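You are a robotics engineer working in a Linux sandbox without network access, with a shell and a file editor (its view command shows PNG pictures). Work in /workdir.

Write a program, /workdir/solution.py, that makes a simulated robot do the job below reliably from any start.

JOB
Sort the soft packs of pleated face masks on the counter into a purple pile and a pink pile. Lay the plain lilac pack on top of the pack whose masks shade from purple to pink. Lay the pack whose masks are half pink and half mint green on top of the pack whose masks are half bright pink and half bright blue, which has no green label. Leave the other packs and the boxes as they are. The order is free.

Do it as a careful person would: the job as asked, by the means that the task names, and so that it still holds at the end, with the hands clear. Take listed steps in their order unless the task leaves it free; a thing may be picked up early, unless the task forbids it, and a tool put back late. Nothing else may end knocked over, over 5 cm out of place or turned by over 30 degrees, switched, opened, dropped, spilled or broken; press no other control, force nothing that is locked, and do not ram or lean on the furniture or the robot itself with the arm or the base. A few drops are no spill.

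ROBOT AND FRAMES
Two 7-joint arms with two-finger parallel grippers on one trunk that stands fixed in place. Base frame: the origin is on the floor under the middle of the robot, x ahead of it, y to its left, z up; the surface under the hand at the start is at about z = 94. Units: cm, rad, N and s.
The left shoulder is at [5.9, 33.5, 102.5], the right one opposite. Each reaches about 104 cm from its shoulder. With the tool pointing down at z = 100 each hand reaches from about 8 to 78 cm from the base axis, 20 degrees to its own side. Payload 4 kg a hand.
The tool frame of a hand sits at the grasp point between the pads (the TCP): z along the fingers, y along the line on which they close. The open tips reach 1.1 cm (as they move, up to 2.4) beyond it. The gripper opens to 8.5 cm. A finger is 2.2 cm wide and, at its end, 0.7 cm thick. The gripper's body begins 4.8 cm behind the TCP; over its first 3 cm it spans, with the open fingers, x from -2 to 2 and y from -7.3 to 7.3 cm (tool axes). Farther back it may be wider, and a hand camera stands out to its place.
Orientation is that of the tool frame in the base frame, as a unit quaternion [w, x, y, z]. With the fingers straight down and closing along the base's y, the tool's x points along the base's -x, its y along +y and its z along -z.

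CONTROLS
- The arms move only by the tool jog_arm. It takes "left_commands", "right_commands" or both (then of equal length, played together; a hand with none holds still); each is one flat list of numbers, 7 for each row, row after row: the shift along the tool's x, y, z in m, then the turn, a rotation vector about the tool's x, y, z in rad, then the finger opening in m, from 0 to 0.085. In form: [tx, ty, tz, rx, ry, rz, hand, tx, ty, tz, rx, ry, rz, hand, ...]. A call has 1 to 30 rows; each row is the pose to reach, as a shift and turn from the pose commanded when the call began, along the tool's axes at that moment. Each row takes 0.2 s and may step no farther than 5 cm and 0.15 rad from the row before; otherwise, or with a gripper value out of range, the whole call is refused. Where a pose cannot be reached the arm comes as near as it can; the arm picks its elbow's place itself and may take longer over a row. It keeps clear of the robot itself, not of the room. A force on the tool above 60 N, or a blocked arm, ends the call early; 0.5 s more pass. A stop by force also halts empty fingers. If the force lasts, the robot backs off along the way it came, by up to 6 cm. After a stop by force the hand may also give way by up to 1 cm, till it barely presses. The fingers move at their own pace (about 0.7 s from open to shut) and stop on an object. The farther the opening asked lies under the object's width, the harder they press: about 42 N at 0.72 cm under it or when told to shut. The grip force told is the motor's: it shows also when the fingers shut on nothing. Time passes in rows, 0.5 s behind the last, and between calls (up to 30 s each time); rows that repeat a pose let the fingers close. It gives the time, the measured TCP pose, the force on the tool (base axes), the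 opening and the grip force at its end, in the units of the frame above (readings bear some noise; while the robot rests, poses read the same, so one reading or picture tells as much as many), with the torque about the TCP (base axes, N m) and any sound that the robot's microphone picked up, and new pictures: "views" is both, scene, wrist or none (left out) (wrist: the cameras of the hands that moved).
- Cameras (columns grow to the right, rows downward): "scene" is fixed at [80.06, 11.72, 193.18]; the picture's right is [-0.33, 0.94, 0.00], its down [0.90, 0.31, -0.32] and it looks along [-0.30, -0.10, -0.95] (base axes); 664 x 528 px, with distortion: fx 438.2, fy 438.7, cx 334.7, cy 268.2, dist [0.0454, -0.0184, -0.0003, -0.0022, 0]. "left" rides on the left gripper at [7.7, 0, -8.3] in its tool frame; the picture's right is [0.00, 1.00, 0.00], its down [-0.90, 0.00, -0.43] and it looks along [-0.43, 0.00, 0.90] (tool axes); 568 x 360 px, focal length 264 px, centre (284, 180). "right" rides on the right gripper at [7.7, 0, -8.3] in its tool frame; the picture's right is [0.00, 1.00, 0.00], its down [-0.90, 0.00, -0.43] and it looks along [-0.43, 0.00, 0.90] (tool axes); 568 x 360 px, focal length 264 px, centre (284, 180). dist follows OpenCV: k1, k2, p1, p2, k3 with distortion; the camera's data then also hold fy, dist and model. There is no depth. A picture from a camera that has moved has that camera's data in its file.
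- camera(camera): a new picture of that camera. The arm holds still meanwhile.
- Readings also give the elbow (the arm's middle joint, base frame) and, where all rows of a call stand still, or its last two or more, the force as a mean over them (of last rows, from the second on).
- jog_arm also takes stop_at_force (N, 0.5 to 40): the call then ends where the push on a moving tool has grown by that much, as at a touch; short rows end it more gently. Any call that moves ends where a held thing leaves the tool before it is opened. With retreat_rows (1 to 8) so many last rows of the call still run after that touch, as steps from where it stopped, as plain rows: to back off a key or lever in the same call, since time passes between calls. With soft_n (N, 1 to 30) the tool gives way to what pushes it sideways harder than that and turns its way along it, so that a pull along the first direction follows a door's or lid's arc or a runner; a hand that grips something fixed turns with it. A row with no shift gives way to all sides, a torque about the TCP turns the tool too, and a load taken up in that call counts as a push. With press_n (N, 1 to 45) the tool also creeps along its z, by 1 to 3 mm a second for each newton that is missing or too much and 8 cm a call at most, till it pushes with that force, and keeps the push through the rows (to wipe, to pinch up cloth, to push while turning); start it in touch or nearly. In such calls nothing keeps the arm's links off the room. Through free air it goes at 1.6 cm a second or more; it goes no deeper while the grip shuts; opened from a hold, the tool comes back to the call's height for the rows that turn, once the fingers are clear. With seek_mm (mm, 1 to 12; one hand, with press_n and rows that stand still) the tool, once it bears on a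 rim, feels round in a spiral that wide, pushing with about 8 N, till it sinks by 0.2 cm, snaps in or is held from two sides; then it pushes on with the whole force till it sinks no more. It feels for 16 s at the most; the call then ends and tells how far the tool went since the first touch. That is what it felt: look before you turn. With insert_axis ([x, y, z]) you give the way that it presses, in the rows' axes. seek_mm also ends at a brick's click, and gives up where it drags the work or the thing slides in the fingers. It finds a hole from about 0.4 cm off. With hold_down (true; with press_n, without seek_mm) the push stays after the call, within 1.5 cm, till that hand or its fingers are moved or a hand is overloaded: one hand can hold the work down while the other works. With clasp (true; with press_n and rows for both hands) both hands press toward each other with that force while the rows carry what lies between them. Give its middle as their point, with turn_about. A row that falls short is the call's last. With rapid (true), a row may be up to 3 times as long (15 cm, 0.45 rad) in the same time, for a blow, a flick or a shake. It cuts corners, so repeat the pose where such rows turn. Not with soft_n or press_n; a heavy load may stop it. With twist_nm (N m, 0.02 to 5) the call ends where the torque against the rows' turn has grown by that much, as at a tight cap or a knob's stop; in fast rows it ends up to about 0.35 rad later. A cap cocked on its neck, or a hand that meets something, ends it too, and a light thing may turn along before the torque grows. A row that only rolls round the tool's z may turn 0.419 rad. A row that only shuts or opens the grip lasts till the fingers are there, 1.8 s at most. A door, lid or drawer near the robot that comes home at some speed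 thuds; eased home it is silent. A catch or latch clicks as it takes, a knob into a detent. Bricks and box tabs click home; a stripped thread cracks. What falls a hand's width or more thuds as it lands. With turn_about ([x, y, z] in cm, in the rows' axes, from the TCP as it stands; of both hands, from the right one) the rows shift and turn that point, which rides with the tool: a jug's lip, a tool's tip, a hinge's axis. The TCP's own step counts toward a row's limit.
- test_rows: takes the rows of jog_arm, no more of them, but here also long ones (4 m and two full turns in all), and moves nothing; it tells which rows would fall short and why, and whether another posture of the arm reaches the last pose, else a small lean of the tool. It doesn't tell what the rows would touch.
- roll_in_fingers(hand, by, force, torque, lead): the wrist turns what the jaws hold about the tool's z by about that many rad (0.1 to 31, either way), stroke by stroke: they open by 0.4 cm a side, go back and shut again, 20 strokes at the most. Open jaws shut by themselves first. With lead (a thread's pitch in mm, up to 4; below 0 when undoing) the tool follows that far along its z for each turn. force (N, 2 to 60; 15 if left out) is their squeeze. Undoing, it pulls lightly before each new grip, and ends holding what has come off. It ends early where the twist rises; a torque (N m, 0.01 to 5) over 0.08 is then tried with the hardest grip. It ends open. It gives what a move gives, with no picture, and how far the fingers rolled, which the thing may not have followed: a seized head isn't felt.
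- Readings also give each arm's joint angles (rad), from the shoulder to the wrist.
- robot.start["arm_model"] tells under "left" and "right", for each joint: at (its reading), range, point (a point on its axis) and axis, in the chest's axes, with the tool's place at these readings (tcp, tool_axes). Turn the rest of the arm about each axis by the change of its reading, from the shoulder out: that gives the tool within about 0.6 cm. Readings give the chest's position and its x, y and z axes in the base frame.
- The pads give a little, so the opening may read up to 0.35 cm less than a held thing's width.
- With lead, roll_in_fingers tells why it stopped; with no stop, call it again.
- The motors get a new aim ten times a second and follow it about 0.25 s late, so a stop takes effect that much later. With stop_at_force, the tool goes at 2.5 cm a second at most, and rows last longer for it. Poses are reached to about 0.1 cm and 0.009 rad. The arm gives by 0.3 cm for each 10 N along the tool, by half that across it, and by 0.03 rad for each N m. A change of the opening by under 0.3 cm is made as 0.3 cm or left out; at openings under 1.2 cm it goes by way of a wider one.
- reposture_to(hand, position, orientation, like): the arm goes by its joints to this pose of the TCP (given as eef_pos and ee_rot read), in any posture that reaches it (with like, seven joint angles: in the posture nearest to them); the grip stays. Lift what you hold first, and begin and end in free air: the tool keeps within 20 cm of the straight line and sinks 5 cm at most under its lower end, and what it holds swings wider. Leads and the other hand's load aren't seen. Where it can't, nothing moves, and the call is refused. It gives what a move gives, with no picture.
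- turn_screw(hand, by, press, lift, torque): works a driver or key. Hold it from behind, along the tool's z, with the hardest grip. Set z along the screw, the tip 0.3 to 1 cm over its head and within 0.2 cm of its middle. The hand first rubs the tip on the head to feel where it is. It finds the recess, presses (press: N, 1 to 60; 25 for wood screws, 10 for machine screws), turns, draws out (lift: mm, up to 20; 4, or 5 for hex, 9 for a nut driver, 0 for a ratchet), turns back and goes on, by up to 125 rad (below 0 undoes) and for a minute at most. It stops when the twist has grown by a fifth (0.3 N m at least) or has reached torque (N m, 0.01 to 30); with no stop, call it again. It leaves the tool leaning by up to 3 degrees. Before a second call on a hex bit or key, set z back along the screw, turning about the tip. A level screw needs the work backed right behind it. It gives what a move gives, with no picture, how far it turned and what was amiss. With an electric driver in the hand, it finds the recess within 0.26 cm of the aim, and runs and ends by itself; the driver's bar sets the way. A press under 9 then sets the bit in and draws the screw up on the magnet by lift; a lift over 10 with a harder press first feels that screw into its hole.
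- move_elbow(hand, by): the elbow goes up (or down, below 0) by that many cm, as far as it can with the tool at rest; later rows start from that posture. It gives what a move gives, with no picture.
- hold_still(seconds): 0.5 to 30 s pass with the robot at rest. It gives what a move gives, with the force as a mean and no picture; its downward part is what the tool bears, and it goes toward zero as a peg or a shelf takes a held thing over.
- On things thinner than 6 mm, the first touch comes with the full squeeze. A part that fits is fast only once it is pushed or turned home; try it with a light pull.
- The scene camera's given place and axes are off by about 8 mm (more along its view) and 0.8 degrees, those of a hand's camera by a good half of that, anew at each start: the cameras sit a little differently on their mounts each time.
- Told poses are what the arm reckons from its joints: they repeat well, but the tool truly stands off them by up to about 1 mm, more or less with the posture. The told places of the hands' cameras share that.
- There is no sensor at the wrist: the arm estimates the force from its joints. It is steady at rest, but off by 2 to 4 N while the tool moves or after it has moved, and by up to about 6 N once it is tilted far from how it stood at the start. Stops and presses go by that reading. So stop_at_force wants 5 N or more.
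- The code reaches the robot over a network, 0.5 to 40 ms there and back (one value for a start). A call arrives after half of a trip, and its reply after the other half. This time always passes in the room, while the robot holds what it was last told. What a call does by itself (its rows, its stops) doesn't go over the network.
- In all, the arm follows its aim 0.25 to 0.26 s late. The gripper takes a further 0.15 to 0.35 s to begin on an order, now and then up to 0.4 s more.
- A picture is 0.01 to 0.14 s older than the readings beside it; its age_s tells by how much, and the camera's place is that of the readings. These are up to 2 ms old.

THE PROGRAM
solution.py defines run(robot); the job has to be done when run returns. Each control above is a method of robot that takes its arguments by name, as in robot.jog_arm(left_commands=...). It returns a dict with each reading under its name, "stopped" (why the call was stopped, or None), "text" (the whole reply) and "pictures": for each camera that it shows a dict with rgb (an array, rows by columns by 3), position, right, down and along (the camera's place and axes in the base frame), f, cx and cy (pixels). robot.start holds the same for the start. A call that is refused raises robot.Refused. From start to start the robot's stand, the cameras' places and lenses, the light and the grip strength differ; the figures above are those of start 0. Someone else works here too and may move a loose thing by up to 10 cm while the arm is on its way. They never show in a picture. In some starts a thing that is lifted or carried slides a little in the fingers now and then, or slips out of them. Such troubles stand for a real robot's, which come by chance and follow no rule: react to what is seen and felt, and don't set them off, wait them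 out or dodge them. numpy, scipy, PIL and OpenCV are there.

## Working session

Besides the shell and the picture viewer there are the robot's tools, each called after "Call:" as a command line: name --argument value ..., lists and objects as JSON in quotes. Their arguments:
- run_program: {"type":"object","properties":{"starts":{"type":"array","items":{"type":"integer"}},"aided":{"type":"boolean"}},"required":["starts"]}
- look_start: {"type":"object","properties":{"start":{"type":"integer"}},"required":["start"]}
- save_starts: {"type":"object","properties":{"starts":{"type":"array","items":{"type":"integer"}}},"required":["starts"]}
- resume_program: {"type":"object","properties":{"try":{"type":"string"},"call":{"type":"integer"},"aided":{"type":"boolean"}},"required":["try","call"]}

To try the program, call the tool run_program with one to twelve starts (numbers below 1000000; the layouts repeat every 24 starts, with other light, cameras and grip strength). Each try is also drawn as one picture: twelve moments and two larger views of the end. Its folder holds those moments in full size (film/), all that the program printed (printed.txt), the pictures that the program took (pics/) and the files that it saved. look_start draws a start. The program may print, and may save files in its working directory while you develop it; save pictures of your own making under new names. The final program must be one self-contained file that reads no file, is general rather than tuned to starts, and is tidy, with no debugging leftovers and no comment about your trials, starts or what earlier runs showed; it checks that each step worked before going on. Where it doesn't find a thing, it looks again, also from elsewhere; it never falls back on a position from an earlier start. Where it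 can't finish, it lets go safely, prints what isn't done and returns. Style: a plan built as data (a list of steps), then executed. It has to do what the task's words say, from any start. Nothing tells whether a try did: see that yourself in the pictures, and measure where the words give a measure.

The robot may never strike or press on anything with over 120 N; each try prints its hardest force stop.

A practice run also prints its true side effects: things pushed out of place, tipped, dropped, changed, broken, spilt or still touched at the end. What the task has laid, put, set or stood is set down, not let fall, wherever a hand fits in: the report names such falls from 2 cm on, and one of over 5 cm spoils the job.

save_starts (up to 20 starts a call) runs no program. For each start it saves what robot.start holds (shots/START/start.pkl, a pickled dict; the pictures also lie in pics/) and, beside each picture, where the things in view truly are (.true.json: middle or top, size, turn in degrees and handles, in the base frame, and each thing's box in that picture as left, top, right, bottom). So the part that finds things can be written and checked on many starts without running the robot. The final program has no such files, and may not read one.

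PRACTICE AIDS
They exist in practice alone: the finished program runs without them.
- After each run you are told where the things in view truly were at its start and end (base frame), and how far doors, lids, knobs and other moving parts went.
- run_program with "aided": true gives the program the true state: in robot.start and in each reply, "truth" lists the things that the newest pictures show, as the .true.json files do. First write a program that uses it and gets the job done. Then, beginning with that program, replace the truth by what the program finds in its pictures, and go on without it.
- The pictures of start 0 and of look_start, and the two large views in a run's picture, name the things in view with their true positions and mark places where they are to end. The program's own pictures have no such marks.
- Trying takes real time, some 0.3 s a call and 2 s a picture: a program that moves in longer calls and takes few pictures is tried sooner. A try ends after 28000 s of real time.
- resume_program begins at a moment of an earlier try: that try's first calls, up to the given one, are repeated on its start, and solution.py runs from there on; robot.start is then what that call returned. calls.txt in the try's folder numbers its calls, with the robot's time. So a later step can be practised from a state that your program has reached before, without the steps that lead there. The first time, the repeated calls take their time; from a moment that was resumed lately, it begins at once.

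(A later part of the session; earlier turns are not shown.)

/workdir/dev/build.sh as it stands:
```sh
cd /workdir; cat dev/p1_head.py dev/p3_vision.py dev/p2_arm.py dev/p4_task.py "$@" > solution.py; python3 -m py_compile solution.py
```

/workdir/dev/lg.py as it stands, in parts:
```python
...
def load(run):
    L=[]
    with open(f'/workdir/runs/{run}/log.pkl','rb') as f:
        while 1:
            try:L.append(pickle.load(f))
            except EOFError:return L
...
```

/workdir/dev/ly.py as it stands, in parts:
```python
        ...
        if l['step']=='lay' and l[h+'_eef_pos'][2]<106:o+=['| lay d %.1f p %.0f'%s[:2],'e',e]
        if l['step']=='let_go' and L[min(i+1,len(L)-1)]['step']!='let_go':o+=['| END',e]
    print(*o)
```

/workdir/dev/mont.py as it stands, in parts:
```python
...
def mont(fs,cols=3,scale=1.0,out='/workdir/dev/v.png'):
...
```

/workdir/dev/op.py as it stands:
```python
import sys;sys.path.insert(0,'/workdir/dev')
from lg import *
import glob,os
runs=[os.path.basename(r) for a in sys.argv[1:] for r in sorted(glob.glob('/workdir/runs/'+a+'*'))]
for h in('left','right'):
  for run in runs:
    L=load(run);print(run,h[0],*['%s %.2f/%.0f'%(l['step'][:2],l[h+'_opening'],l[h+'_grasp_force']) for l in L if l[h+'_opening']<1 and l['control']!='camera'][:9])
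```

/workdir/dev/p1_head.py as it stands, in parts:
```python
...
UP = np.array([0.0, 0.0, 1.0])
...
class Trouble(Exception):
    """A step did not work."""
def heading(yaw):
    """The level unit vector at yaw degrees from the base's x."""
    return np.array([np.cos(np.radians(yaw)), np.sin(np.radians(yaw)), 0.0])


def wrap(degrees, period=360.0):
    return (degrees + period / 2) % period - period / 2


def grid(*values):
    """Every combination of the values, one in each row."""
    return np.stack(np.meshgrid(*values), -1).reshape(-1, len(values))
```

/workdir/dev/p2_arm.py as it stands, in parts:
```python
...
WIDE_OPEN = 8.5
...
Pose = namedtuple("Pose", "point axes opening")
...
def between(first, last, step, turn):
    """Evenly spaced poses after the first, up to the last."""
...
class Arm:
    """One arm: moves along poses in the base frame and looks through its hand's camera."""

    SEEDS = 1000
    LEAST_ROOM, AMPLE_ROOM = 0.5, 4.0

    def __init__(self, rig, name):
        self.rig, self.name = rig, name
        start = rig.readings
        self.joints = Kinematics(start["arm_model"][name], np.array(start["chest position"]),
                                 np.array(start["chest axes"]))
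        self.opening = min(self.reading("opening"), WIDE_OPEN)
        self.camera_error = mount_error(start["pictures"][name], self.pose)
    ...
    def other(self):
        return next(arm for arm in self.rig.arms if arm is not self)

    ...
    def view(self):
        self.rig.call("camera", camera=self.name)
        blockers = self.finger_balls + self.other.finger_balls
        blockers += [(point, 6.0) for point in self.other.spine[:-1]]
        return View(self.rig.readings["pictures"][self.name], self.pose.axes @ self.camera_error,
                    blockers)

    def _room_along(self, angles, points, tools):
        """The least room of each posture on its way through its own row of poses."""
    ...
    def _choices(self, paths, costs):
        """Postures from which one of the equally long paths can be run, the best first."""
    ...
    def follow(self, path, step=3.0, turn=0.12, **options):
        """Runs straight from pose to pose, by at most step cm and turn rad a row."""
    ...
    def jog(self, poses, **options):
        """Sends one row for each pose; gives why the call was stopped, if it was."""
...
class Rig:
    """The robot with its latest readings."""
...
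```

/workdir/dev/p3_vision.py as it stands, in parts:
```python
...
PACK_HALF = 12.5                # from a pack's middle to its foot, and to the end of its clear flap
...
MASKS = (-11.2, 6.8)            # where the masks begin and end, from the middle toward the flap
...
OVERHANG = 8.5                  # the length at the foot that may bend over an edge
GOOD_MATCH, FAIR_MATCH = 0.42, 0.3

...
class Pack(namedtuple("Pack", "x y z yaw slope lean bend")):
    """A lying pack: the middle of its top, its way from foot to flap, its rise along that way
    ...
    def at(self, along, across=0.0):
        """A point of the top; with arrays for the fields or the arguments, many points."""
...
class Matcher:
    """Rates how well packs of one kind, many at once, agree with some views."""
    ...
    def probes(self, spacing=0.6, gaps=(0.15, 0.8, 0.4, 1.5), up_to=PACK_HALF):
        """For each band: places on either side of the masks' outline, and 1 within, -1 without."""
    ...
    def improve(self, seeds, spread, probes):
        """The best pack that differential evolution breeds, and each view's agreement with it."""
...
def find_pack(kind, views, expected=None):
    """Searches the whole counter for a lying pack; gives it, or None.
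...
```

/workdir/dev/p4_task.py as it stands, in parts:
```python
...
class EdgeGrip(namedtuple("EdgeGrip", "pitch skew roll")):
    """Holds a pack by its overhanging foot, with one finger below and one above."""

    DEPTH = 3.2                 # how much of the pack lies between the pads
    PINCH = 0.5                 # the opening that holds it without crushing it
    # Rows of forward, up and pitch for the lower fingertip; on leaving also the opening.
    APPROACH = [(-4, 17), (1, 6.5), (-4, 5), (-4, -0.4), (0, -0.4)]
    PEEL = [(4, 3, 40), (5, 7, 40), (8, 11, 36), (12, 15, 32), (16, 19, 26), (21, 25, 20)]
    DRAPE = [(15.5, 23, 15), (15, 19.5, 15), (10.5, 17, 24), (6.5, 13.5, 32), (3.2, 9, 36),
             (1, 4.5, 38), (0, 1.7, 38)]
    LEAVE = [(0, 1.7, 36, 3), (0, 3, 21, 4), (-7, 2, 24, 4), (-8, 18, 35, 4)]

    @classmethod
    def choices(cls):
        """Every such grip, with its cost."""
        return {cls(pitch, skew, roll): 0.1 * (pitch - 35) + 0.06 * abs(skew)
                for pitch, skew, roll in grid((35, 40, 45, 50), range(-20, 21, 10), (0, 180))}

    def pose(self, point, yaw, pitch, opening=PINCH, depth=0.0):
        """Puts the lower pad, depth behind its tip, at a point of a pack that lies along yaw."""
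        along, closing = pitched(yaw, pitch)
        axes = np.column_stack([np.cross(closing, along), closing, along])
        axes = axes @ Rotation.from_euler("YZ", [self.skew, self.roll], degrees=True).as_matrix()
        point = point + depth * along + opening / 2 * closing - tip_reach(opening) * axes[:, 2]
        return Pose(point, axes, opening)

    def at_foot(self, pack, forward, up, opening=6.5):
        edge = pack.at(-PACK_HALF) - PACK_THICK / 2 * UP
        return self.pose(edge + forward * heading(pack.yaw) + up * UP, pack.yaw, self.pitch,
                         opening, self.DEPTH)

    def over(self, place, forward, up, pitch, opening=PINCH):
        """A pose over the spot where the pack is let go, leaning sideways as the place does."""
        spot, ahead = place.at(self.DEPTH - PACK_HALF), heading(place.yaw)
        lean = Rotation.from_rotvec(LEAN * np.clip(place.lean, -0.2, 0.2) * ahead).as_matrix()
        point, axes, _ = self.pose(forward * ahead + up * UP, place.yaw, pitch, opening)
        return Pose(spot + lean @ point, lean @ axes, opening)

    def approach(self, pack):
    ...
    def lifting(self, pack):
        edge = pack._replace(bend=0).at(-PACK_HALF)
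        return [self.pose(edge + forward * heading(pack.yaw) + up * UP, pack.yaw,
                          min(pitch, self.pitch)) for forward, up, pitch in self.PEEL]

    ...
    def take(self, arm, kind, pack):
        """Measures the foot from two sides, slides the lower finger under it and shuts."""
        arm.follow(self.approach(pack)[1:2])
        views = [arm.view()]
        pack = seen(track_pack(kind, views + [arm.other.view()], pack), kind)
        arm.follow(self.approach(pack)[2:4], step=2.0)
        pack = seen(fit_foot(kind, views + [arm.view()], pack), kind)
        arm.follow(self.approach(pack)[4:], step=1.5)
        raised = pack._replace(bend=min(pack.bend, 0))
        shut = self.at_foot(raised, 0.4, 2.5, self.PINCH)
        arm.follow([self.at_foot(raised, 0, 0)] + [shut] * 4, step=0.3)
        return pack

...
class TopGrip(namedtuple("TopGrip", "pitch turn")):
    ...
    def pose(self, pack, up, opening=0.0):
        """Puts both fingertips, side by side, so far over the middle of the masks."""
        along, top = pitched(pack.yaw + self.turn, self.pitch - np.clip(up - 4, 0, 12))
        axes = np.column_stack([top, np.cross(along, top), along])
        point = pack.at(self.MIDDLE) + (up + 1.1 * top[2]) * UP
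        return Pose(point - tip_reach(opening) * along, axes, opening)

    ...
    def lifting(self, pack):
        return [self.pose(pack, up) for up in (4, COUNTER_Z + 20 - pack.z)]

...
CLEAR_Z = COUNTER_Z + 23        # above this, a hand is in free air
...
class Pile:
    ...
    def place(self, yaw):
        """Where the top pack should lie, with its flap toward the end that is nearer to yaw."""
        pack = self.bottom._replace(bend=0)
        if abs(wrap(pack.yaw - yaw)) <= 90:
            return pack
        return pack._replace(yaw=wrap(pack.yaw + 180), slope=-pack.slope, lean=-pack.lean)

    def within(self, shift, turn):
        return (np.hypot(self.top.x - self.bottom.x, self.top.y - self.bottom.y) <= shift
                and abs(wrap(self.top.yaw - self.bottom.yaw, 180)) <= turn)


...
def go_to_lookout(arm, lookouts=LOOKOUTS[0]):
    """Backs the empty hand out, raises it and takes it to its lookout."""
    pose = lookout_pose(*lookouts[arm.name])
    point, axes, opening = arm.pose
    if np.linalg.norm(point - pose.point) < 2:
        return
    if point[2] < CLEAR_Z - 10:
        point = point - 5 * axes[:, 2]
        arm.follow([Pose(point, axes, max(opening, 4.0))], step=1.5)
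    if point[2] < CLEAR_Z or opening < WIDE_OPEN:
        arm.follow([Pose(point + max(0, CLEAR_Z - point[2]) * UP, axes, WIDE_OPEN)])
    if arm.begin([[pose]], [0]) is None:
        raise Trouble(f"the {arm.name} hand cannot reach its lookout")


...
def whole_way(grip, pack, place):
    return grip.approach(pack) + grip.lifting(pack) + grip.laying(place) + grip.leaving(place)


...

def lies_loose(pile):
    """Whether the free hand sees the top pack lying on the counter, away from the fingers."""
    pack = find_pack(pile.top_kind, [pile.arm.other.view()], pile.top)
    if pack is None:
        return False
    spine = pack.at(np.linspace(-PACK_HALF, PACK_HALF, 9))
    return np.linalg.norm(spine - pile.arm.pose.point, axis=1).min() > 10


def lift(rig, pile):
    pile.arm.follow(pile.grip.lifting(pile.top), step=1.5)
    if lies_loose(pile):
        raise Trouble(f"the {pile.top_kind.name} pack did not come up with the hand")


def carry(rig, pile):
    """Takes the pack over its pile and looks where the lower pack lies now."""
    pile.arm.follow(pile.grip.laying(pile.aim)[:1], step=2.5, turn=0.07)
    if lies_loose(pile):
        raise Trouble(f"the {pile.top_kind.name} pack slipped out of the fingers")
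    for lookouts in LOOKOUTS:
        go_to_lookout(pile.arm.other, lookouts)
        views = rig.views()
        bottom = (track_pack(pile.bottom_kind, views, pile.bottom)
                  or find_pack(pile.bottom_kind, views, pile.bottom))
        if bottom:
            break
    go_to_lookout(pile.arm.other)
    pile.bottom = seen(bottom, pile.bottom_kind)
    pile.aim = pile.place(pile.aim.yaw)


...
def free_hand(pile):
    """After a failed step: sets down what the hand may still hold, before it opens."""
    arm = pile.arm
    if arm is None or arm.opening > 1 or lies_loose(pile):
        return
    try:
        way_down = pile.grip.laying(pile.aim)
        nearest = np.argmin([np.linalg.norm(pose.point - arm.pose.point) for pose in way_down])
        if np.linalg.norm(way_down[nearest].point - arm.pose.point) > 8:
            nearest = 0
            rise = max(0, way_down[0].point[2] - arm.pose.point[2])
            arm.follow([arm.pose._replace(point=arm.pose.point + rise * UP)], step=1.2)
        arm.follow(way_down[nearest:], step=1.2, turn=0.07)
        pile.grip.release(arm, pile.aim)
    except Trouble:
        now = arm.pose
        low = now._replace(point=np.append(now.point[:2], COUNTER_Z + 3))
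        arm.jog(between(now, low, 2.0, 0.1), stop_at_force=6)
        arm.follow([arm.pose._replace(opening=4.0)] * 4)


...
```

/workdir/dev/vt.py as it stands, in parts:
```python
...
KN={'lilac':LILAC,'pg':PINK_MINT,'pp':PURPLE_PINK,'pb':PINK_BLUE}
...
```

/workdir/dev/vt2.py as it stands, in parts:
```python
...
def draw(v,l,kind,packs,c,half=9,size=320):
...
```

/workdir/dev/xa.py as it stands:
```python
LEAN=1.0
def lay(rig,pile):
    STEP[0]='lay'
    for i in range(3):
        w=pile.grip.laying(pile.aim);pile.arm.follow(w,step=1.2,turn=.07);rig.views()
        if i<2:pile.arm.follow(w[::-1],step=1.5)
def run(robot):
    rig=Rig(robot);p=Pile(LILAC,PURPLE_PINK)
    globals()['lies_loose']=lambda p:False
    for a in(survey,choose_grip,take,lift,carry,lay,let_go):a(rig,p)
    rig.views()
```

View /workdir/dev/v.png

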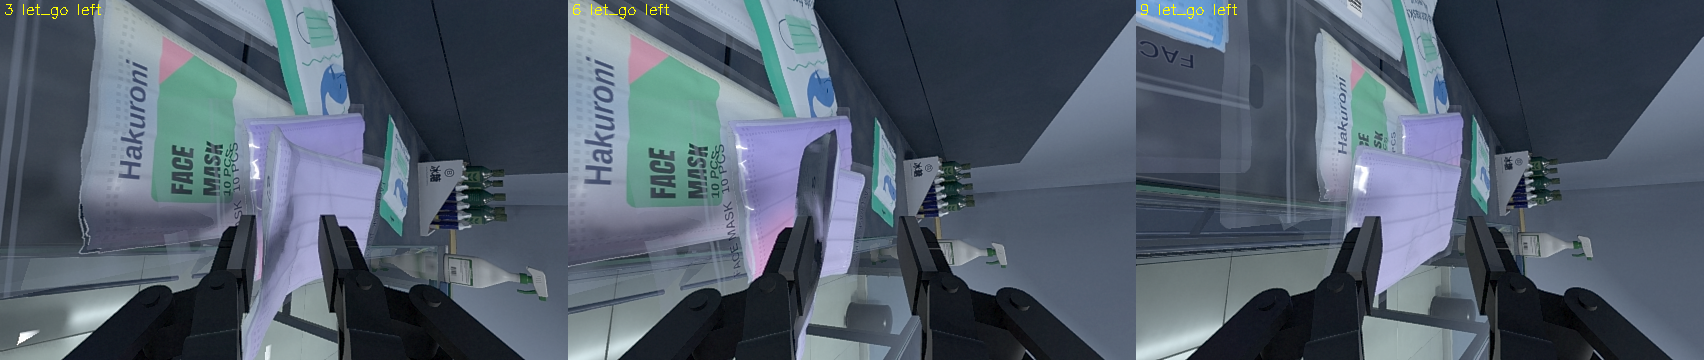

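```bash
cd /workdir && cat > dev/ks.py <<'E'
import sys;sys.path.insert(0,'/workdir/dev')
from cam import load
for f in('p1_head','p3_vision','p2_arm','p4_task'):exec(open(f'/workdir/dev/{f}.py').read())
import lg
LEAN=0;mount_error=lambda*a:np.zeros(3)
OFF=[(0,0),(-5,-5),(5,-5),(0,-5)]
class R0:
    def __init__(s,n):s.start=load(n)
def mk(n):
    rig=Rig(R0(n));L=lg.load('029_start%d'%(28+n%4));l=[l for l in L if l['cam']][0];rig.readings.update({k:v for k,v in l.items() if k.startswith(('left','right'))})
    dx,dy=OFF[n%4]
    return rig,[(Pack(40+dx,22+dy,101.6,0,0,0,0),Pack(71.6+dx,-4.8+dy,96.5,-67,-.05,.2,0)),(Pack(40+dx,-6+dy,100.8,0,0,0,0),Pack(78.2+dx,21.3+dy,96.3,11,.09,0,0))]
def room(arm,path):
    c=arm._choices([path],[0])
    if not c:return -1
    A=np.array([x.angles for x in c]);P=np.array([[p.point for p in path]]*len(A));Tt=np.array([[p.axes for p in path]]*len(A))
    return arm._room_along(A,P,Tt).max()
def job(a):
    n,i=a;rig,J=mk(n);arm=rig.arms[i];top,pl=J[i];o=[]
    for skew,turn in((0,0),(0,8),(0,-8),(10,0),(-10,0)):
        o.append(f'{n} {arm.name} skew{skew} turn{turn} '+' | '.join(' '.join('%4.1f'%room(arm,whole_way(EdgeGrip(p,skew,r),top,pl._replace(yaw=pl.yaw+turn))) for p in(35,42,50)) for r in(0,180)))
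    return '\n'.join(o)
if __name__=='__main__':
    from multiprocessing import Pool
    print(*Pool().map(job,[(n,i) for i in(0,1) for n in range(4)]),sep='\n')
E
sed -i 's/def at_foot(self, pack, forward, up, opening=6.5)/def at_foot(self, pack, forward, up, opening=WIDE_OPEN)/' dev/p4_task.py; nproc; time OMP_NUM_THREADS=1 python3 dev/ks.py
```

```text
2
0 left skew0 turn0 -1.0 -1.0  1.7 | -1.0 -1.0  1.7
0 left skew0 turn8 -1.0 -1.0  1.7 | -1.0 -1.0  1.7
0 left skew0 turn-8 -1.0 -1.0  1.6 | -1.0 -1.0  1.6
0 left skew10 turn0  0.8  2.5  3.6 |  0.8  2.5  4.3
0 left skew-10 turn0 -1.0 -1.0 -1.0 | -1.0 -1.0 -1.0
1 left skew0 turn0  1.0  2.4  4.2 |  1.0  2.4  4.2
1 left skew0 turn8  0.9  2.3  4.1 |  0.9  2.4  3.9
1 left skew0 turn-8  1.1  2.5  4.1 |  1.1  2.5  4.2
1 left skew10 turn0  1.1  2.4  3.3 |  2.5  3.0  3.3
1 left skew-10 turn0 -1.0 -1.0  0.9 | -1.0 -1.0  1.0
2 left skew0 turn0  0.7  2.7  4.8 |  0.7  2.7  5.1
2 left skew0 turn8  0.7  2.7  5.0 |  0.7  2.7  5.0
2 left skew0 turn-8  0.7  2.7  4.8 |  0.7  2.7  5.0
2 left skew10 turn0  4.4  5.7  5.5 |  4.4  5.7  5.7
2 left skew-10 turn0 -1.0 -1.0  1.7 | -1.0 -1.0 -1.0
3 left skew0 turn0 -1.0 -1.0 -1.0 | -1.0 -1.0 -1.0
3 left skew0 turn8  0.6  2.4  3.5 |  0.5  2.4  4.2
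3 left skew0 turn-8  0.6  2.4  4.1 |  0.7  2.4  4.2
3 left skew10 turn0  3.9  5.3  5.3 |  4.0  5.4  5.8
3 left skew-10 turn0 -1.0 -1.0  1.1 | -1.0 -1.0  0.9
0 right skew0 turn0 -1.0  1.2  2.3 | -1.0  1.3  2.3
0 right skew0 turn8 -1.0  1.2  2.3 | -1.0  1.3  2.3
0 right skew0 turn-8 -1.0 -1.0 -1.0 | -1.0 -1.0 -1.0
0 right skew10 turn0  3.8  4.2  4.2 |  3.7  4.2  4.2
0 right skew-10 turn0 -1.0 -1.0 -1.0 | -1.0 -1.0 -1.0
1 right skew0 turn0  2.0  2.5  2.9 | -1.0  1.7  2.9
1 right skew0 turn8  2.0  2.5  2.9 | -1.0  1.7  2.9
1 right skew0 turn-8  2.0  2.5  2.9 | -1.0  1.7  2.9
1 right skew10 turn0  0.6  1.9  3.5 |  0.5  1.9  3.5
1 right skew-10 turn0 -1.0 -1.0 -1.0 | -1.0 -1.0 -1.0
2 right skew0 turn0  4.2  4.4  4.4 |  4.2  4.4  4.4
2 right skew0 turn8  4.2  4.4  4.4 |  4.2  4.2  4.3
2 right skew0 turn-8 -1.0 -1.0 -1.0 | -1.0 -1.0 -1.0
2 right skew10 turn0 -1.0  2.3  4.2 | -1.0  2.2  4.1
2 right skew-10 turn0 -1.0 -1.0 -1.0 | -1.0 -1.0 -1.0
3 right skew0 turn0  3.4  4.3  4.3 |  3.2  4.3  4.3
3 right skew0 turn8  3.4  4.3  4.3 |  3.2  4.3  4.3
3 right skew0 turn-8  3.4  4.2  4.2 |  3.2  4.2  4.2
3 right skew10 turn0 -1.0  1.9  3.6 | -1.0  1.8  3.6
3 right skew-10 turn0 -1.0  1.2  2.2 | -1.0  1.2  2.2
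real	2m3.111s
user	3m46.402s
sys	0m6.418s
```

```bash
cd /workdir && python3 - <<'E'
p='/workdir/dev/p4_task.py';s=open(p).read()
def R(a,b):
    global s
    assert a in s,a
    s=s.replace(a,b)
R('''        """A pose over the spot where the pack is let go, leaning sideways as the place does."""
        spot, ahead = place.at(self.DEPTH - PACK_HALF), heading(place.yaw)
        lean = Rotation.from_rotvec(LEAN * np.clip(place.lean, -0.2, 0.2) * ahead).as_matrix()
        point, axes, _ = self.pose(forward * ahead + up * UP, place.yaw, pitch, opening)
        return Pose(spot + lean @ point, lean @ axes, opening)
''','''        """A pose relative to the spot where the pack is let go."""
        point = place.at(self.DEPTH - PACK_HALF) + forward * heading(place.yaw) + up * UP
        return self.pose(point, place.yaw, pitch, opening)
''')
R("(0, 3, 21, 4), (-7, 2, 24, 4)","(0.6, 4.5, 20, 4), (-7, 2.7, 22, 4)")
R("(-4, -0.4), (0, -0.4)]","(-4, -0.4), (-0.2, -0.4)]")
R("self.at_foot(raised, 0.4, 2.5, self.PINCH)","self.at_foot(raised, 0.1, 2.5, self.PINCH)")
R("[self.at_foot(raised, 0, 0)]","[self.at_foot(raised, -0.2, 0)]")
R('''0.1 * (pitch - 35) + 0.06 * abs(skew)
                for pitch, skew, roll in grid((35, 40, 45, 50), range(-20, 21, 10), (0, 180))}''','''0.04 * (pitch - 35) + 0.25 * abs(skew)
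                for pitch, skew, roll in grid((35, 42, 50), (-20, -10, -4, 0, 4, 10, 20), (0, 180))}''')
R('''        """Where the top pack should lie, with its flap toward the end that is nearer to yaw."""
        pack = self.bottom._replace(bend=0)
''','''        """Where to lay the top pack, with its flap toward the end that is nearer to yaw.

        On a pack that leans, the place lies a little uphill, as the top pack settles downhill.
        """
        uphill = np.clip(7 * self.bottom.lean, -1.4, 1.4)
        pack = Pack(*self.bottom.at(0, uphill), *self.bottom[3:])._replace(bend=0)
''')
a=s.index('def lies_loose');b=s.index('def carry')
s=s[:a]+'''def lift(rig, pile):
    pile.arm.follow(pile.grip.lifting(pile.top), step=1.5)
    left = find_pack(pile.top_kind, [pile.arm.other.view()], pile.top)
    if left and distance(left, pile.top) < 8:
        raise Trouble(f"the {pile.top_kind.name} pack did not come up with the hand")


'''+s[b:]
R('''    if lies_loose(pile):
        raise Trouble(f"the {pile.top_kind.name} pack slipped out of the fingers")
''','')
R(" or lies_loose(pile):",":")
R("np.hypot(self.top.x - self.bottom.x, self.top.y - self.bottom.y) <= shift","distance(self.top[:2], self.bottom[:2]) <= shift")
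R("if left and distance(left, pile.top) < 8","if left and distance(left[:3], pile.top[:3]) < 8")
R('''        arm.follow([Pose(point, axes, max(opening, 4.0))], step=1.5)
    if point[2] < CLEAR_Z or opening < WIDE_OPEN:
        arm.follow([Pose(point + max(0, CLEAR_Z - point[2]) * UP, axes, WIDE_OPEN)])
''','''        arm.jog(between(arm.pose, Pose(point, axes, max(opening, 4.0)), 1.5, 0.1))
    if point[2] < CLEAR_Z or opening < WIDE_OPEN:
        raised = Pose(point + max(0, CLEAR_Z - point[2]) * UP, axes, WIDE_OPEN)
        arm.jog(between(arm.pose, raised, 3.0, 0.1))
''')
open(p,'w').write(s)
p='/workdir/dev/p1_head.py';s=open(p).read()
R('''def wrap(''','''def distance(first, second):
    return np.linalg.norm(np.subtract(first, second))


def wrap(''')
open(p,'w').write(s)
E
sed -i 's/LEAST_ROOM, AMPLE_ROOM = 0.5, 4.0/LEAST_ROOM, AMPLE_ROOM = 0.5, 3.0/' dev/p2_arm.py; sed -i 's/GOOD_MATCH, FAIR_MATCH = 0.42, 0.3/GOOD_MATCH, FAIR_MATCH = 0.42, 0.38/' dev/p3_vision.py
grep -B1 -h "" runs/029*/trace.txt runs/030*/trace.txt | awk '/ take jog/{n++} /fit/&&n==2{print} /choose|lift/{n=0}' | sed 's/.*fit [0-9]* \(...\).* 9\. /\1/;s/\].*//' | sort | tr '\n' ';'
sed -i '/LEAN/d;/lies_loose/d' dev/xa.py; sed -i 's/range(3)/range(2)/;s/i<2/i<1/' dev/xa.py; sh dev/build.sh dev/dbg.py dev/xa.py
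```

```text
lil   0.34  0.54;lil   0.39  0.58;lil   0.59  0.55;lil   0.62  0.65;lil   0.64  0.39;lil   0.65  0.59;lil   0.65  0.61;lil   0.65  0.64;lil   0.66  0.57;lil   0.66  0.58;lil   0.66  0.59;lil   0.66  0.64;lil   0.66  0.67;lil   0.68  0.64;pin   0.63  0.58;pin   0.68  0.49;pin   0.73  0.46;pin   0.73  0.58;pin   0.74  0.47;pin   0.74  0.48;pin   0.75  0.47;pin   0.76  0.49;
```

Call:
run_program --starts '[28,30,31,32,34,35,36,37]' --aided true

```text
start 28: the program crashed; ended at 27 s after 14 calls; force stops 0; side effects: none; picture: runs/034_start28/film.png
truly, at the start (base frame, cm): lilac mask pack middle [40.0, 22.0, 101.3], turned -90.0 degrees; purple and pink mask pack middle [71.6, -4.8, 96.2], turned 23.0 degrees; pink and green mask pack middle [40.1, -6.0, 100.5], turned -90.0 degrees; pink and blue mask pack middle [78.2, 21.3, 96.0], turned 101.0 degrees; soap box middle [45.5, 22.0, 99.1], turned -90.0 degrees; soap box middle [38.5, 22.0, 95.7], turned -90.0 degrees; soap box middle [45.5, 22.0, 95.7], turned -90.0 degrees; pink sweets box middle [38.5, -6.0, 96.7], turned 0.0 degrees; berry chew bar middle [43.0, -6.0, 95.2], turned 1.0 degrees; berry chew bar middle [40.5, -6.0, 95.2], turned 0.0 degrees; berry chew bar middle [38.0, -6.0, 95.2], turned -1.0 degrees; kitchen scale tare button middle [45.9, 42.5, 95.9], slid to -0.0 (shut 0.0, open 0.2); kitchen scale middle [54.5, 48.0, 94.9], turned -90.0 degrees; green-label mask pack middle [72.0, 2.9, 95.5], turned 6.0 degrees; green-label mask pack middle [74.4, 32.8, 95.2], turned 95.0 degrees; kids mask pack middle [83.2, -6.2, 96.4], turned 128.0 degrees
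truly, at the end (base frame, cm): lilac mask pack middle [40.0, 22.0, 101.3], turned -90.0 degrees; purple and pink mask pack middle [71.6, -4.8, 96.2], turned 23.0 degrees; pink and green mask pack middle [40.1, -6.0, 100.5], turned -90.0 degrees; pink and blue mask pack middle [78.2, 21.3, 96.0], turned 101.0 degrees; soap box middle [38.5, 22.0, 99.1], turned -90.0 degrees; soap box middle [38.5, 22.0, 95.7], turned -90.0 degrees; soap box middle [45.5, 22.0, 99.1], turned -90.0 degrees; soap box middle [45.5, 22.0, 95.7], turned -90.0 degrees; kitchen scale tare button middle [45.9, 42.5, 95.9], slid to -0.0 (shut 0.0, open 0.2); pink sweets box middle [38.5, -6.0, 96.7], turned 0.0 degrees; berry chew bar middle [40.5, -6.0, 95.2], turned 0.0 degrees; kitchen scale middle [54.5, 48.0, 94.9], turned -90.0 degrees
truly, parts that move: kitchen scale tare button slides from 0 (shut) to 2 (open) mm: -0 at the start, -0 to -0 on the way, -0 at the end
Traceback (most recent call last):
  File "solution.py", line 900, in run
    for a in(survey,choose_grip,take,lift,carry,lay,let_go):a(rig,p)
                                                            ~^^^^^^^
  File "solution.py", line 883, in g
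    try:f(*a)
        ~^^^^
  File "solution.py", line 733, in take
    pile.top = pile.grip.take(pile.arm, pile.top_kind, pile.top)
               ~~~~~~~~~~~~~~^^^^^^^^^^^^^^^^^^^^^^^^^^^^^^^^^^^
  File "solution.py", line 558, in take
    pack = seen(fit_foot(kind, views + [arm.view()], pack), kind)
  File "solution.py", line 487, in seen
    raise Trouble(f"the {kind.name} pack cannot be made out")
<run_path>.Trouble: the lilac pack cannot be made out

start 30: the program crashed; ended at 19 s after 9 calls; force stops 0; side effects: none; picture: runs/034_start30/film.png
truly, at the start (base frame, cm): lilac mask pack middle [45.0, 17.0, 101.3], turned -90.0 degrees; purple and pink mask pack middle [76.6, -9.8, 96.2], turned 23.0 degrees; pink and green mask pack middle [45.1, -11.0, 100.5], turned -90.0 degrees; pink and blue mask pack middle [83.2, 16.3, 96.0], turned 101.0 degrees; pink sweets box middle [43.5, -11.0, 96.7], turned 0.0 degrees; berry chew bar middle [45.5, -11.0, 95.2], turned 0.0 degrees; berry chew bar middle [48.0, -11.0, 95.2], turned 1.0 degrees; soap box middle [50.5, 17.0, 99.1], turned -90.0 degrees; soap box middle [50.5, 17.0, 95.7], turned -90.0 degrees; kitchen scale tare button middle [50.9, 37.5, 95.9], slid to -0.0 (shut 0.0, open 0.2); kitchen scale middle [59.5, 43.0, 94.9], turned -90.0 degrees; green-label mask pack middle [77.0, -2.0, 95.5], turned 6.0 degrees
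truly, at the end (base frame, cm): lilac mask pack middle [45.0, 17.0, 101.3], turned -90.0 degrees; purple and pink mask pack middle [76.6, -9.8, 96.2], turned 23.0 degrees; pink and green mask pack middle [45.1, -11.0, 100.5], turned -90.0 degrees; pink and blue mask pack middle [83.2, 16.3, 96.0], turned 101.0 degrees; soap box middle [43.5, 17.0, 99.1], turned -90.0 degrees; soap box middle [43.5, 17.0, 95.7], turned -90.0 degrees; soap box middle [50.5, 17.0, 99.1], turned -90.0 degrees; soap box middle [50.5, 17.0, 95.7], turned -90.0 degrees; kitchen scale tare button middle [50.9, 37.5, 95.9], slid to -0.0 (shut 0.0, open 0.2); pink sweets box middle [43.5, -11.0, 96.7], turned 0.0 degrees; berry chew bar middle [45.5, -11.0, 95.2], turned 0.0 degrees; berry chew bar middle [48.0, -11.0, 95.2], turned 1.0 degrees; kitchen scale middle [59.5, 43.0, 94.9], turned -90.0 degrees
truly, parts that move: kitchen scale tare button slides from 0 (shut) to 2 (open) mm: -0 at the start, -0 to -0 on the way, -0 at the end
Traceback (most recent call last):
  File "solution.py", line 900, in run
    for a in(survey,choose_grip,take,lift,carry,lay,let_go):a(rig,p)
                                                            ~^^^^^^^
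  File "solution.py", line 883, in g
    try:f(*a)
        ~^^^^
  File "solution.py", line 732, in take
    raise Trouble(f"the {pile.top_kind.name} pack is out of this grip's reach")
<run_path>.Trouble: the lilac pack is out of this grip's reach

start 31: the program ran to its end; ended at 61 s after 31 calls; force stops 0; side effects: none; picture: runs/034_start31/film.png
truly, at the start (base frame, cm): lilac mask pack middle [40.0, 17.0, 101.3], turned -90.0 degrees; purple and pink mask pack middle [71.6, -9.8, 96.2], turned 23.0 degrees; pink and green mask pack middle [40.1, -11.0, 100.5], turned -90.0 degrees; pink and blue mask pack middle [78.2, 16.3, 96.0], turned 101.0 degrees; soap box middle [38.5, 17.0, 99.1], turned -90.0 degrees; soap box middle [45.5, 17.0, 99.1], turned -90.0 degrees; pink sweets box middle [38.5, -11.0, 96.7], turned 0.0 degrees; soap box middle [38.5, 17.0, 95.7], turned -90.0 degrees; berry chew bar middle [40.5, -11.0, 95.2], turned 0.0 degrees; berry chew bar middle [43.0, -11.0, 95.2], turned 1.0 degrees; soap box middle [45.5, 17.0, 95.7], turned -90.0 degrees; kitchen scale tare button middle [45.9, 37.5, 95.9], slid to -0.0 (shut 0.0, open 0.2); kitchen scale middle [54.5, 43.0, 94.9], turned -90.0 degrees
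truly, at the end (base frame, cm): lilac mask pack middle [72.1, -9.4, 97.9]; purple and pink mask pack middle [71.5, -9.8, 96.1], turned 23.0 degrees; pink and green mask pack middle [40.1, -11.0, 100.5], turned -90.0 degrees; pink and blue mask pack middle [78.2, 16.4, 96.0], turned 101.0 degrees; green-label mask pack middle [72.0, -2.1, 95.5], turned 6.0 degrees; soap box middle [45.5, 17.0, 99.1], turned -90.0 degrees; white mask pack middle [85.8, 1.5, 95.3], turned -167.0 degrees; soap box middle [45.5, 17.0, 95.7], turned -90.0 degrees; green-label mask pack middle [74.3, 27.8, 95.2], turned 95.0 degrees; kids mask pack middle [83.2, -11.2, 96.4], turned 128.0 degrees; white mask pack middle [87.1, 18.7, 95.8], turned -170.0 degrees; soap box middle [38.5, 17.0, 99.1], turned -90.0 degrees; soap box middle [38.5, 17.0, 95.7], turned -90.0 degrees; berry chew bar middle [40.5, -11.0, 95.2], turned 0.0 degrees; pink sweets box middle [38.5, -11.0, 96.7], turned 0.0 degrees; kitchen scale middle [54.5, 43.0, 94.9], turned -90.0 degrees
truly, parts that move: kitchen scale tare button slides from 0 (shut) to 2 (open) mm: -0 at the start, -0 to -0 on the way, -0 at the end

start 32: the program crashed; ended at 23 s after 13 calls; force stops 0; side effects: none; picture: runs/034_start32/film.png
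truly, at the start (base frame, cm): lilac mask pack middle [40.0, 22.0, 101.3], turned -90.0 degrees; purple and pink mask pack middle [71.6, -4.8, 96.2], turned 23.0 degrees; pink and green mask pack middle [40.1, -6.0, 100.5], turned -90.0 degrees; pink and blue mask pack middle [78.2, 21.3, 96.0], turned 101.0 degrees; berry chew bar middle [43.0, -6.0, 95.2], turned 1.0 degrees; pink sweets box middle [38.5, -6.0, 96.7], turned 0.0 degrees; berry chew bar middle [40.5, -6.0, 95.2], turned 0.0 degrees; berry chew bar middle [38.0, -6.0, 95.2], turned -1.0 degrees; soap box middle [45.5, 22.0, 99.1], turned -90.0 degrees; soap box middle [38.5, 22.0, 95.7], turned -90.0 degrees; soap box middle [45.5, 22.0, 95.7], turned -90.0 degrees; kitchen scale tare button middle [45.9, 42.5, 95.9], slid to -0.0 (shut 0.0, open 0.2); green-label mask pack middle [72.0, 2.9, 95.5], turned 6.0 degrees; kitchen scale middle [54.5, 48.0, 94.9], turned -90.0 degrees; kids mask pack middle [83.2, -6.2, 96.4], turned 128.0 degrees; green-label mask pack middle [74.4, 32.8, 95.2], turned 95.0 degrees
truly, at the end (base frame, cm): lilac mask pack middle [40.0, 22.0, 101.3], turned -90.0 degrees; purple and pink mask pack middle [71.6, -4.8, 96.2], turned 23.0 degrees; pink and green mask pack middle [40.1, -6.0, 100.5], turned -90.0 degrees; pink and blue mask pack middle [78.2, 21.3, 96.0], turned 101.0 degrees; soap box middle [38.5, 22.0, 99.1], turned -90.0 degrees; soap box middle [38.5, 22.0, 95.7], turned -90.0 degrees; soap box middle [45.5, 22.0, 99.1], turned -90.0 degrees; soap box middle [45.5, 22.0, 95.7], turned -90.0 degrees; kitchen scale tare button middle [45.9, 42.5, 95.9], slid to -0.0 (shut 0.0, open 0.2); pink sweets box middle [38.5, -6.0, 96.7], turned 0.0 degrees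; berry chew bar middle [40.5, -6.0, 95.2], turned 0.0 degrees; kitchen scale middle [54.5, 48.0, 94.9], turned -90.0 degrees
truly, parts that move: kitchen scale tare button slides from 0 (shut) to 2 (open) mm: -0 at the start, -0 to -0 on the way, -0 at the end
Traceback (most recent call last):
  File "solution.py", line 900, in run
    for a in(survey,choose_grip,take,lift,carry,lay,let_go):a(rig,p)
                                                            ~^^^^^^^
  File "solution.py", line 883, in g
    try:f(*a)
        ~^^^^
  File "solution.py", line 733, in take
    pile.top = pile.grip.take(pile.arm, pile.top_kind, pile.top)
               ~~~~~~~~~~~~~~^^^^^^^^^^^^^^^^^^^^^^^^^^^^^^^^^^^
  File "solution.py", line 558, in take
    pack = seen(fit_foot(kind, views + [arm.view()], pack), kind)
  File "solution.py", line 487, in seen
    raise Trouble(f"the {kind.name} pack cannot be made out")
<run_path>.Trouble: the lilac pack cannot be made out

start 34: the program crashed; ended at 23 s after 8 calls; force stops 0; side effects: none; picture: runs/034_start34/film.png
truly, at the start (base frame, cm): lilac mask pack middle [45.0, 17.0, 101.3], turned -90.0 degrees; purple and pink mask pack middle [76.6, -9.8, 96.2], turned 23.0 degrees; pink and green mask pack middle [45.1, -11.0, 100.5], turned -90.0 degrees; pink and blue mask pack middle [83.2, 16.3, 96.0], turned 101.0 degrees; pink sweets box middle [43.5, -11.0, 96.7], turned 0.0 degrees; berry chew bar middle [43.0, -11.0, 95.2], turned -1.0 degrees; berry chew bar middle [45.5, -11.0, 95.2], turned 0.0 degrees; kitchen scale tare button middle [50.9, 37.5, 95.9], slid to -0.0 (shut 0.0, open 0.2); soap box middle [43.5, 17.0, 99.1], turned -90.0 degrees; soap box middle [43.5, 17.0, 95.7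], turned -90.0 degrees; soap box middle [50.5, 17.0, 99.1], turned -90.0 degrees; kitchen scale middle [59.5, 43.0, 94.9], turned -90.0 degrees; soap box middle [50.5, 17.0, 95.7], turned -90.0 degrees
truly, at the end (base frame, cm): lilac mask pack middle [45.0, 17.0, 101.3], turned -90.0 degrees; purple and pink mask pack middle [76.6, -9.8, 96.2], turned 23.0 degrees; pink and green mask pack middle [45.1, -11.0, 100.5], turned -90.0 degrees; pink and blue mask pack middle [83.2, 16.3, 96.0], turned 101.0 degrees; soap box middle [43.5, 17.0, 99.1], turned -90.0 degrees; soap box middle [43.5, 17.0, 95.7], turned -90.0 degrees; soap box middle [50.5, 17.0, 99.1], turned -90.0 degrees; soap box middle [50.5, 17.0, 95.7], turned -90.0 degrees; kitchen scale tare button middle [50.9, 37.5, 95.9], slid to -0.0 (shut 0.0, open 0.2); pink sweets box middle [43.5, -11.0, 96.7], turned 0.0 degrees; berry chew bar middle [43.0, -11.0, 95.2], turned -1.0 degrees; berry chew bar middle [45.5, -11.0, 95.2], turned 0.0 degrees; kitchen scale middle [59.5, 43.0, 94.9], turned -90.0 degrees
truly, parts that move: kitchen scale tare button slides from 0 (shut) to 2 (open) mm: -0 at the start, -0 to -0 on the way, -0 at the end
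Traceback (most recent call last):
  File "solution.py", line 900, in run
    for a in(survey,choose_grip,take,lift,carry,lay,let_go):a(rig,p)
                                                            ~^^^^^^^
  File "solution.py", line 883, in g
    try:f(*a)
        ~^^^^
  File "solution.py", line 732, in take
    raise Trouble(f"the {pile.top_kind.name} pack is out of this grip's reach")
<run_path>.Trouble: the lilac pack is out of this grip's reach

start 35: the program crashed; ended at 19 s after 8 calls; force stops 0; side effects: none; picture: runs/034_start35/film.png
truly, at the start (base frame, cm): lilac mask pack middle [40.0, 17.0, 101.3], turned -90.0 degrees; purple and pink mask pack middle [71.6, -9.8, 96.2], turned 23.0 degrees; pink and green mask pack middle [40.1, -11.0, 100.5], turned -90.0 degrees; pink and blue mask pack middle [78.2, 16.3, 96.0], turned 101.0 degrees; soap box middle [38.5, 17.0, 99.1], turned -90.0 degrees; soap box middle [45.5, 17.0, 99.1], turned -90.0 degrees; soap box middle [38.5, 17.0, 95.7], turned -90.0 degrees; soap box middle [45.5, 17.0, 95.7], turned -90.0 degrees; pink sweets box middle [38.5, -11.0, 96.7], turned 0.0 degrees; berry chew bar middle [38.0, -11.0, 95.2], turned -1.0 degrees; berry chew bar middle [40.5, -11.0, 95.2], turned 0.0 degrees; kitchen scale tare button middle [45.9, 37.5, 95.9], slid to -0.0 (shut 0.0, open 0.2); berry chew bar middle [43.0, -11.0, 95.2], turned 1.0 degrees; kitchen scale middle [54.5, 43.0, 94.9], turned -90.0 degrees; green-label mask pack middle [74.4, 27.8, 95.2], turned 95.0 degrees; green-label mask pack middle [72.0, -2.1, 95.5], turned 6.0 degrees
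truly, at the end (base frame, cm): lilac mask pack middle [40.0, 17.0, 101.3], turned -90.0 degrees; purple and pink mask pack middle [71.6, -9.8, 96.2], turned 23.0 degrees; pink and green mask pack middle [40.1, -11.0, 100.5], turned -90.0 degrees; pink and blue mask pack middle [78.2, 16.3, 96.0], turned 101.0 degrees; soap box middle [38.5, 17.0, 99.1], turned -90.0 degrees; soap box middle [38.5, 17.0, 95.7], turned -90.0 degrees; soap box middle [45.5, 17.0, 99.1], turned -90.0 degrees; soap box middle [45.5, 17.0, 95.7], turned -90.0 degrees; kitchen scale tare button middle [45.9, 37.5, 95.9], slid to -0.0 (shut 0.0, open 0.2); pink sweets box middle [38.5, -11.0, 96.7], turned 0.0 degrees; berry chew bar middle [40.5, -11.0, 95.2], turned 0.0 degrees; kitchen scale middle [54.5, 43.0, 94.9], turned -90.0 degrees
truly, parts that move: kitchen scale tare button slides from 0 (shut) to 2 (open) mm: -0 at the start, -0 to -0 on the way, -0 at the end
Traceback (most recent call last):
  File "solution.py", line 900, in run
    for a in(survey,choose_grip,take,lift,carry,lay,let_go):a(rig,p)
                                                            ~^^^^^^^
  File "solution.py", line 883, in g
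    try:f(*a)
        ~^^^^
  File "solution.py", line 732, in take
    raise Trouble(f"the {pile.top_kind.name} pack is out of this grip's reach")
<run_path>.Trouble: the lilac pack is out of this grip's reach

start 36: the program crashed; ended at 22 s after 13 calls; force stops 0; side effects: none; picture: runs/034_start36/film.png
truly, at the start (base frame, cm): lilac mask pack middle [40.0, 22.0, 101.3], turned -90.0 degrees; purple and pink mask pack middle [71.6, -4.8, 96.2], turned 23.0 degrees; pink and green mask pack middle [40.1, -6.0, 100.5], turned -90.0 degrees; pink and blue mask pack middle [78.2, 21.3, 96.0], turned 101.0 degrees; pink sweets box middle [38.5, -6.0, 96.7], turned 0.0 degrees; soap box middle [38.5, 22.0, 99.1], turned -90.0 degrees; berry chew bar middle [43.0, -6.0, 95.2], turned 1.0 degrees; berry chew bar middle [40.5, -6.0, 95.2], turned 0.0 degrees; berry chew bar middle [38.0, -6.0, 95.2], turned -1.0 degrees; soap box middle [45.5, 22.0, 99.1], turned -90.0 degrees; soap box middle [38.5, 22.0, 95.7], turned -90.0 degrees; soap box middle [45.5, 22.0, 95.7], turned -90.0 degrees; kitchen scale tare button middle [45.9, 42.5, 95.9], slid to -0.0 (shut 0.0, open 0.2); kitchen scale middle [54.5, 48.0, 94.9], turned -90.0 degrees; green-label mask pack middle [72.0, 2.9, 95.5], turned 6.0 degrees; green-label mask pack middle [74.4, 32.8, 95.2], turned 95.0 degrees
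truly, at the end (base frame, cm): lilac mask pack middle [40.0, 22.0, 101.3], turned -90.0 degrees; purple and pink mask pack middle [71.6, -4.8, 96.2], turned 23.0 degrees; pink and green mask pack middle [40.1, -6.0, 100.5], turned -90.0 degrees; pink and blue mask pack middle [78.2, 21.3, 96.0], turned 101.0 degrees; soap box middle [38.5, 22.0, 99.1], turned -90.0 degrees; soap box middle [38.5, 22.0, 95.7], turned -90.0 degrees; soap box middle [45.5, 22.0, 99.1], turned -90.0 degrees; soap box middle [45.5, 22.0, 95.7], turned -90.0 degrees; kitchen scale tare button middle [45.9, 42.5, 95.9], slid to -0.0 (shut 0.0, open 0.2); pink sweets box middle [38.5, -6.0, 96.7], turned 0.0 degrees; berry chew bar middle [40.5, -6.0, 95.2], turned 0.0 degrees; kitchen scale middle [54.5, 48.0, 94.9], turned -90.0 degrees
truly, parts that move: kitchen scale tare button slides from 0 (shut) to 2 (open) mm: -0 at the start, -0 to -0 on the way, -0 at the end
Traceback (most recent call last):
  File "solution.py", line 900, in run
    for a in(survey,choose_grip,take,lift,carry,lay,let_go):a(rig,p)
                                                            ~^^^^^^^
  File "solution.py", line 883, in g
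    try:f(*a)
        ~^^^^
  File "solution.py", line 733, in take
    pile.top = pile.grip.take(pile.arm, pile.top_kind, pile.top)
               ~~~~~~~~~~~~~~^^^^^^^^^^^^^^^^^^^^^^^^^^^^^^^^^^^
  File "solution.py", line 558, in take
    pack = seen(fit_foot(kind, views + [arm.view()], pack), kind)
  File "solution.py", line 487, in seen
    raise Trouble(f"the {kind.name} pack cannot be made out")
<run_path>.Trouble: the lilac pack cannot be made out

start 37: the program ran to its end; ended at 64 s after 32 calls; force stops 0; side effects: none; picture: runs/034_start37/film.png
truly, at the start (base frame, cm): lilac mask pack middle [35.0, 17.0, 101.3], turned -90.0 degrees; purple and pink mask pack middle [66.6, -9.8, 96.2], turned 23.0 degrees; pink and green mask pack middle [35.1, -11.0, 100.5], turned -90.0 degrees; pink and blue mask pack middle [73.2, 16.3, 96.0], turned 101.0 degrees; soap box middle [40.5, 17.0, 99.1], turned -90.0 degrees; soap box middle [33.5, 17.0, 99.1], turned -90.0 degrees; soap box middle [40.5, 17.0, 95.7], turned -90.0 degrees; soap box middle [33.5, 17.0, 95.7], turned -90.0 degrees; kitchen scale tare button middle [40.9, 37.5, 95.9], slid to -0.0 (shut 0.0, open 0.2); pink sweets box middle [33.5, -11.0, 96.7], turned 0.0 degrees; kitchen scale middle [49.5, 43.0, 94.9], turned -90.0 degrees; green-label mask pack middle [69.4, 27.8, 95.2], turned 95.0 degrees; green-label mask pack middle [67.0, -2.1, 95.5], turned 6.0 degrees
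truly, at the end (base frame, cm): lilac mask pack middle [66.9, -9.7, 97.4]; purple and pink mask pack middle [66.4, -9.8, 96.1], turned 24.0 degrees; pink and green mask pack middle [35.1, -11.0, 100.5], turned -90.0 degrees; pink and blue mask pack middle [73.1, 16.4, 96.0], turned 100.0 degrees; green-label mask pack middle [67.0, -2.1, 95.5], turned 6.0 degrees; soap box middle [40.5, 17.0, 99.1], turned -90.0 degrees; white mask pack middle [80.7, 1.5, 95.3], turned -167.0 degrees; soap box middle [40.5, 17.0, 95.7], turned -90.0 degrees; green-label mask pack middle [69.3, 27.8, 95.2], turned 95.0 degrees; kids mask pack middle [78.2, -11.2, 96.4], turned 128.0 degrees; white mask pack middle [82.1, 18.7, 95.8], turned -170.0 degrees; soap box middle [33.5, 17.0, 99.1], turned -90.0 degrees; soap box middle [33.5, 17.0, 95.7], turned -90.0 degrees; berry chew bar middle [35.5, -11.0, 95.2], turned 0.0 degrees; pink sweets box middle [33.5, -11.0, 96.7], turned 0.0 degrees; berry chew bar middle [33.0, -11.0, 95.2], turned -1.0 degrees
truly, parts that move: kitchen scale tare button slides from 0 (shut) to 2 (open) mm: -0 at the start, -0 to -0 on the way, -0 at the end
```

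```bash
cd /workdir && sed -i "s/L\[min(i+1,len(L)-1)\]\['step'\]!='let_go'/(i==len(L)-1 or L[i+1]['step']!='let_go' or L[i+1]['cam'])/" dev/ly.py; python3 dev/ly.py 034 | grep " l "; python3 dev/op.py 034 | grep " l " | cut -c1-50
```

```text
034_start28 l [ 50   0 180]
034_start30 l [ 50   0 180]
034_start31 l [ 42   4 180] | d 3.3 p -6 | lay d 3.0 p -3 e -0.3 0.8 -2 | lay d 3.0 p -3 e -0.2 0.7 -2 | END -0.1 0.7 -4
034_start32 l [ 50   4 180]
034_start34 l [ 50   0 180]
034_start35 l [ 50   0 180]
034_start36 l [ 50   4 180]
034_start37 l [ 42   0 180] | d 3.0 p 1 | lay d 2.7 p 4 e 0.0 1.3 1 | lay d 2.6 p 0 e 0.1 0.7 -4 | END 0.1 0.5 -5
034_start31 l ta 0.40/2 li 0.35/2 ca 0.35/1 la 0.3
034_start37 l ta 0.44/0 li 0.48/1 ca 0.48/1 la 0.4
```

```bash
cd /workdir && for n in 28 32 36; do tail -5 runs/034_start$n/trace.txt | grep fit | cut -c1-150; done; for n in 30 34 35; do grep "lilac" runs/034_start$n/trace.txt | cut -c1-150; done
cat > dev/ff.py <<'E'
import sys;sys.path.insert(0,'/workdir/dev')
from vt2 import *
import lg
def feet(run):
    L=lg.load(run);n=int(run.split('start')[1])
    for h,k in(('left','lilac'),('right','pg')):
        I=[i for i,l in enumerate(L) if l['step']=='take' and l['cam']==h and L[i-1]['control']=='jog_arm']
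        if len(I)>1:yield n,k,L[I[0]],L[I[1]]
if __name__=='__main__':
  ims=[]
  for run in sys.argv[1:]:
   for n,k,lh,ln in feet(run):
    x,y,z,*_=NOM[k];t=Pack(x+OFF[n%4][0],y+OFF[n%4][1],z,0,0,0,0);H,N=view(n,lh),view(n,ln)
    m=Matcher(KN[k],[H,N],0);p,s=m.improve(t,(0.4,.4,.5,2,0,.04,0),m.probes(0.2,[.06,.3,.15,.7],MASKS[0]+4));print(np.array(p),s)
    ims+=draw(H,lh,KN[k],[p,t],t.at(-9))+draw(N,ln,KN[k],[p,t],t.at(-9),11)
  mont(ims,4,1)
E
python3 dev/ff.py 034_start28 034_start32 034_start36
```

```text
   fit 9 lilac [ 40.2  22.  101.9  -0.2] [0.01 0.02 0.02 9.   0.88 0.64] foot [ 27.69  22.06 101.67]
   fit 12 lilac [ 40.   22.  101.9  -0.3] [0.01 0.02 0.02 9.   0.73 0.53] foot [ 27.46  22.04 101.67]
   fit 14 lilac [ 40.   22.3 101.6   1. ] [0.01 0.02 0.02 9.   0.3  0.71] foot [ 27.49  22.07 101.37]
   fit 8 lilac [ 40.1  21.9 101.   -1.6] [ 0.07 -0.02 -0.19  9.    0.75  0.56] foot [ 27.63  22.26 100.97]
   fit 11 lilac [ 40.2  21.9 101.   -1.1] [ 0.07 -0.02 -0.19  9.    0.59  0.46] foot [ 27.77  22.18 100.97]
   fit 13 lilac [ 39.7  22.3 101.8   1.5] [ 0.07  0.03 -0.19  9.    0.3   0.73] foot [ 27.27  22.   101.8 ]
   fit 8 lilac [ 39.9  21.4 101.9  -0.3] [ 0.   -0.01 -0.12  9.    0.9   0.65] foot [ 27.38  21.5  102.39]
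   fit 11 lilac [ 39.8  21.6 101.9  -0.3] [ 0.   -0.01 -0.12  9.    0.77  0.46] foot [ 27.29  21.69 102.39]
   fit 13 lilac [ 39.9  22.  101.3   1.1] [ 0.    0.   -0.12  9.    0.33  0.7 ] foot [ 27.38  21.8  101.8 ]
   fit 6 lilac [ 45.2  17.1 101.4  -0.8] [ 0.01 -0.05 -0.09  9.    0.73  0.63] foot [ 32.71  17.24 101.62]
   fit 9 lilac [ 44.9  16.7 101.8  -1.5] [ 0.06 -0.02 -0.17  9.    0.83  0.61] foot [ 32.44  17.06 101.71]
   fit 5 lilac [ 45.   17.7 101.7  -0.2] [ 0.03 -0.06 -0.21  9.    0.81  0.58] foot [ 32.55  17.69 102.24]
   fit 8 lilac [ 44.9  17.2 101.7   0. ] [ 0.02  0.03 -0.14  9.    0.88  0.65] foot [ 32.46  17.16 102.07]
   fit 5 lilac [ 39.8  17.4 102.   -1. ] [ 0.01 -0.06 -0.06  9.    0.71  0.62] foot [ 27.35  17.66 102.18]
   fit 8 lilac [ 39.4  16.7 102.3  -0.4] [ 0.01 -0.01 -0.17  9.    0.91  0.74] foot [ 26.97  16.78 102.91]
[ 39.97  22.29 101.43   0.96   0.     0.02   0.  ] [0.3  0.72]
[ 39.89  22.26 101.51   1.01   0.     0.02   0.  ] [0.3  0.74]
[ 39.96  22.01 101.54   0.9    0.    -0.     0.  ] [0.35 0.72]
```

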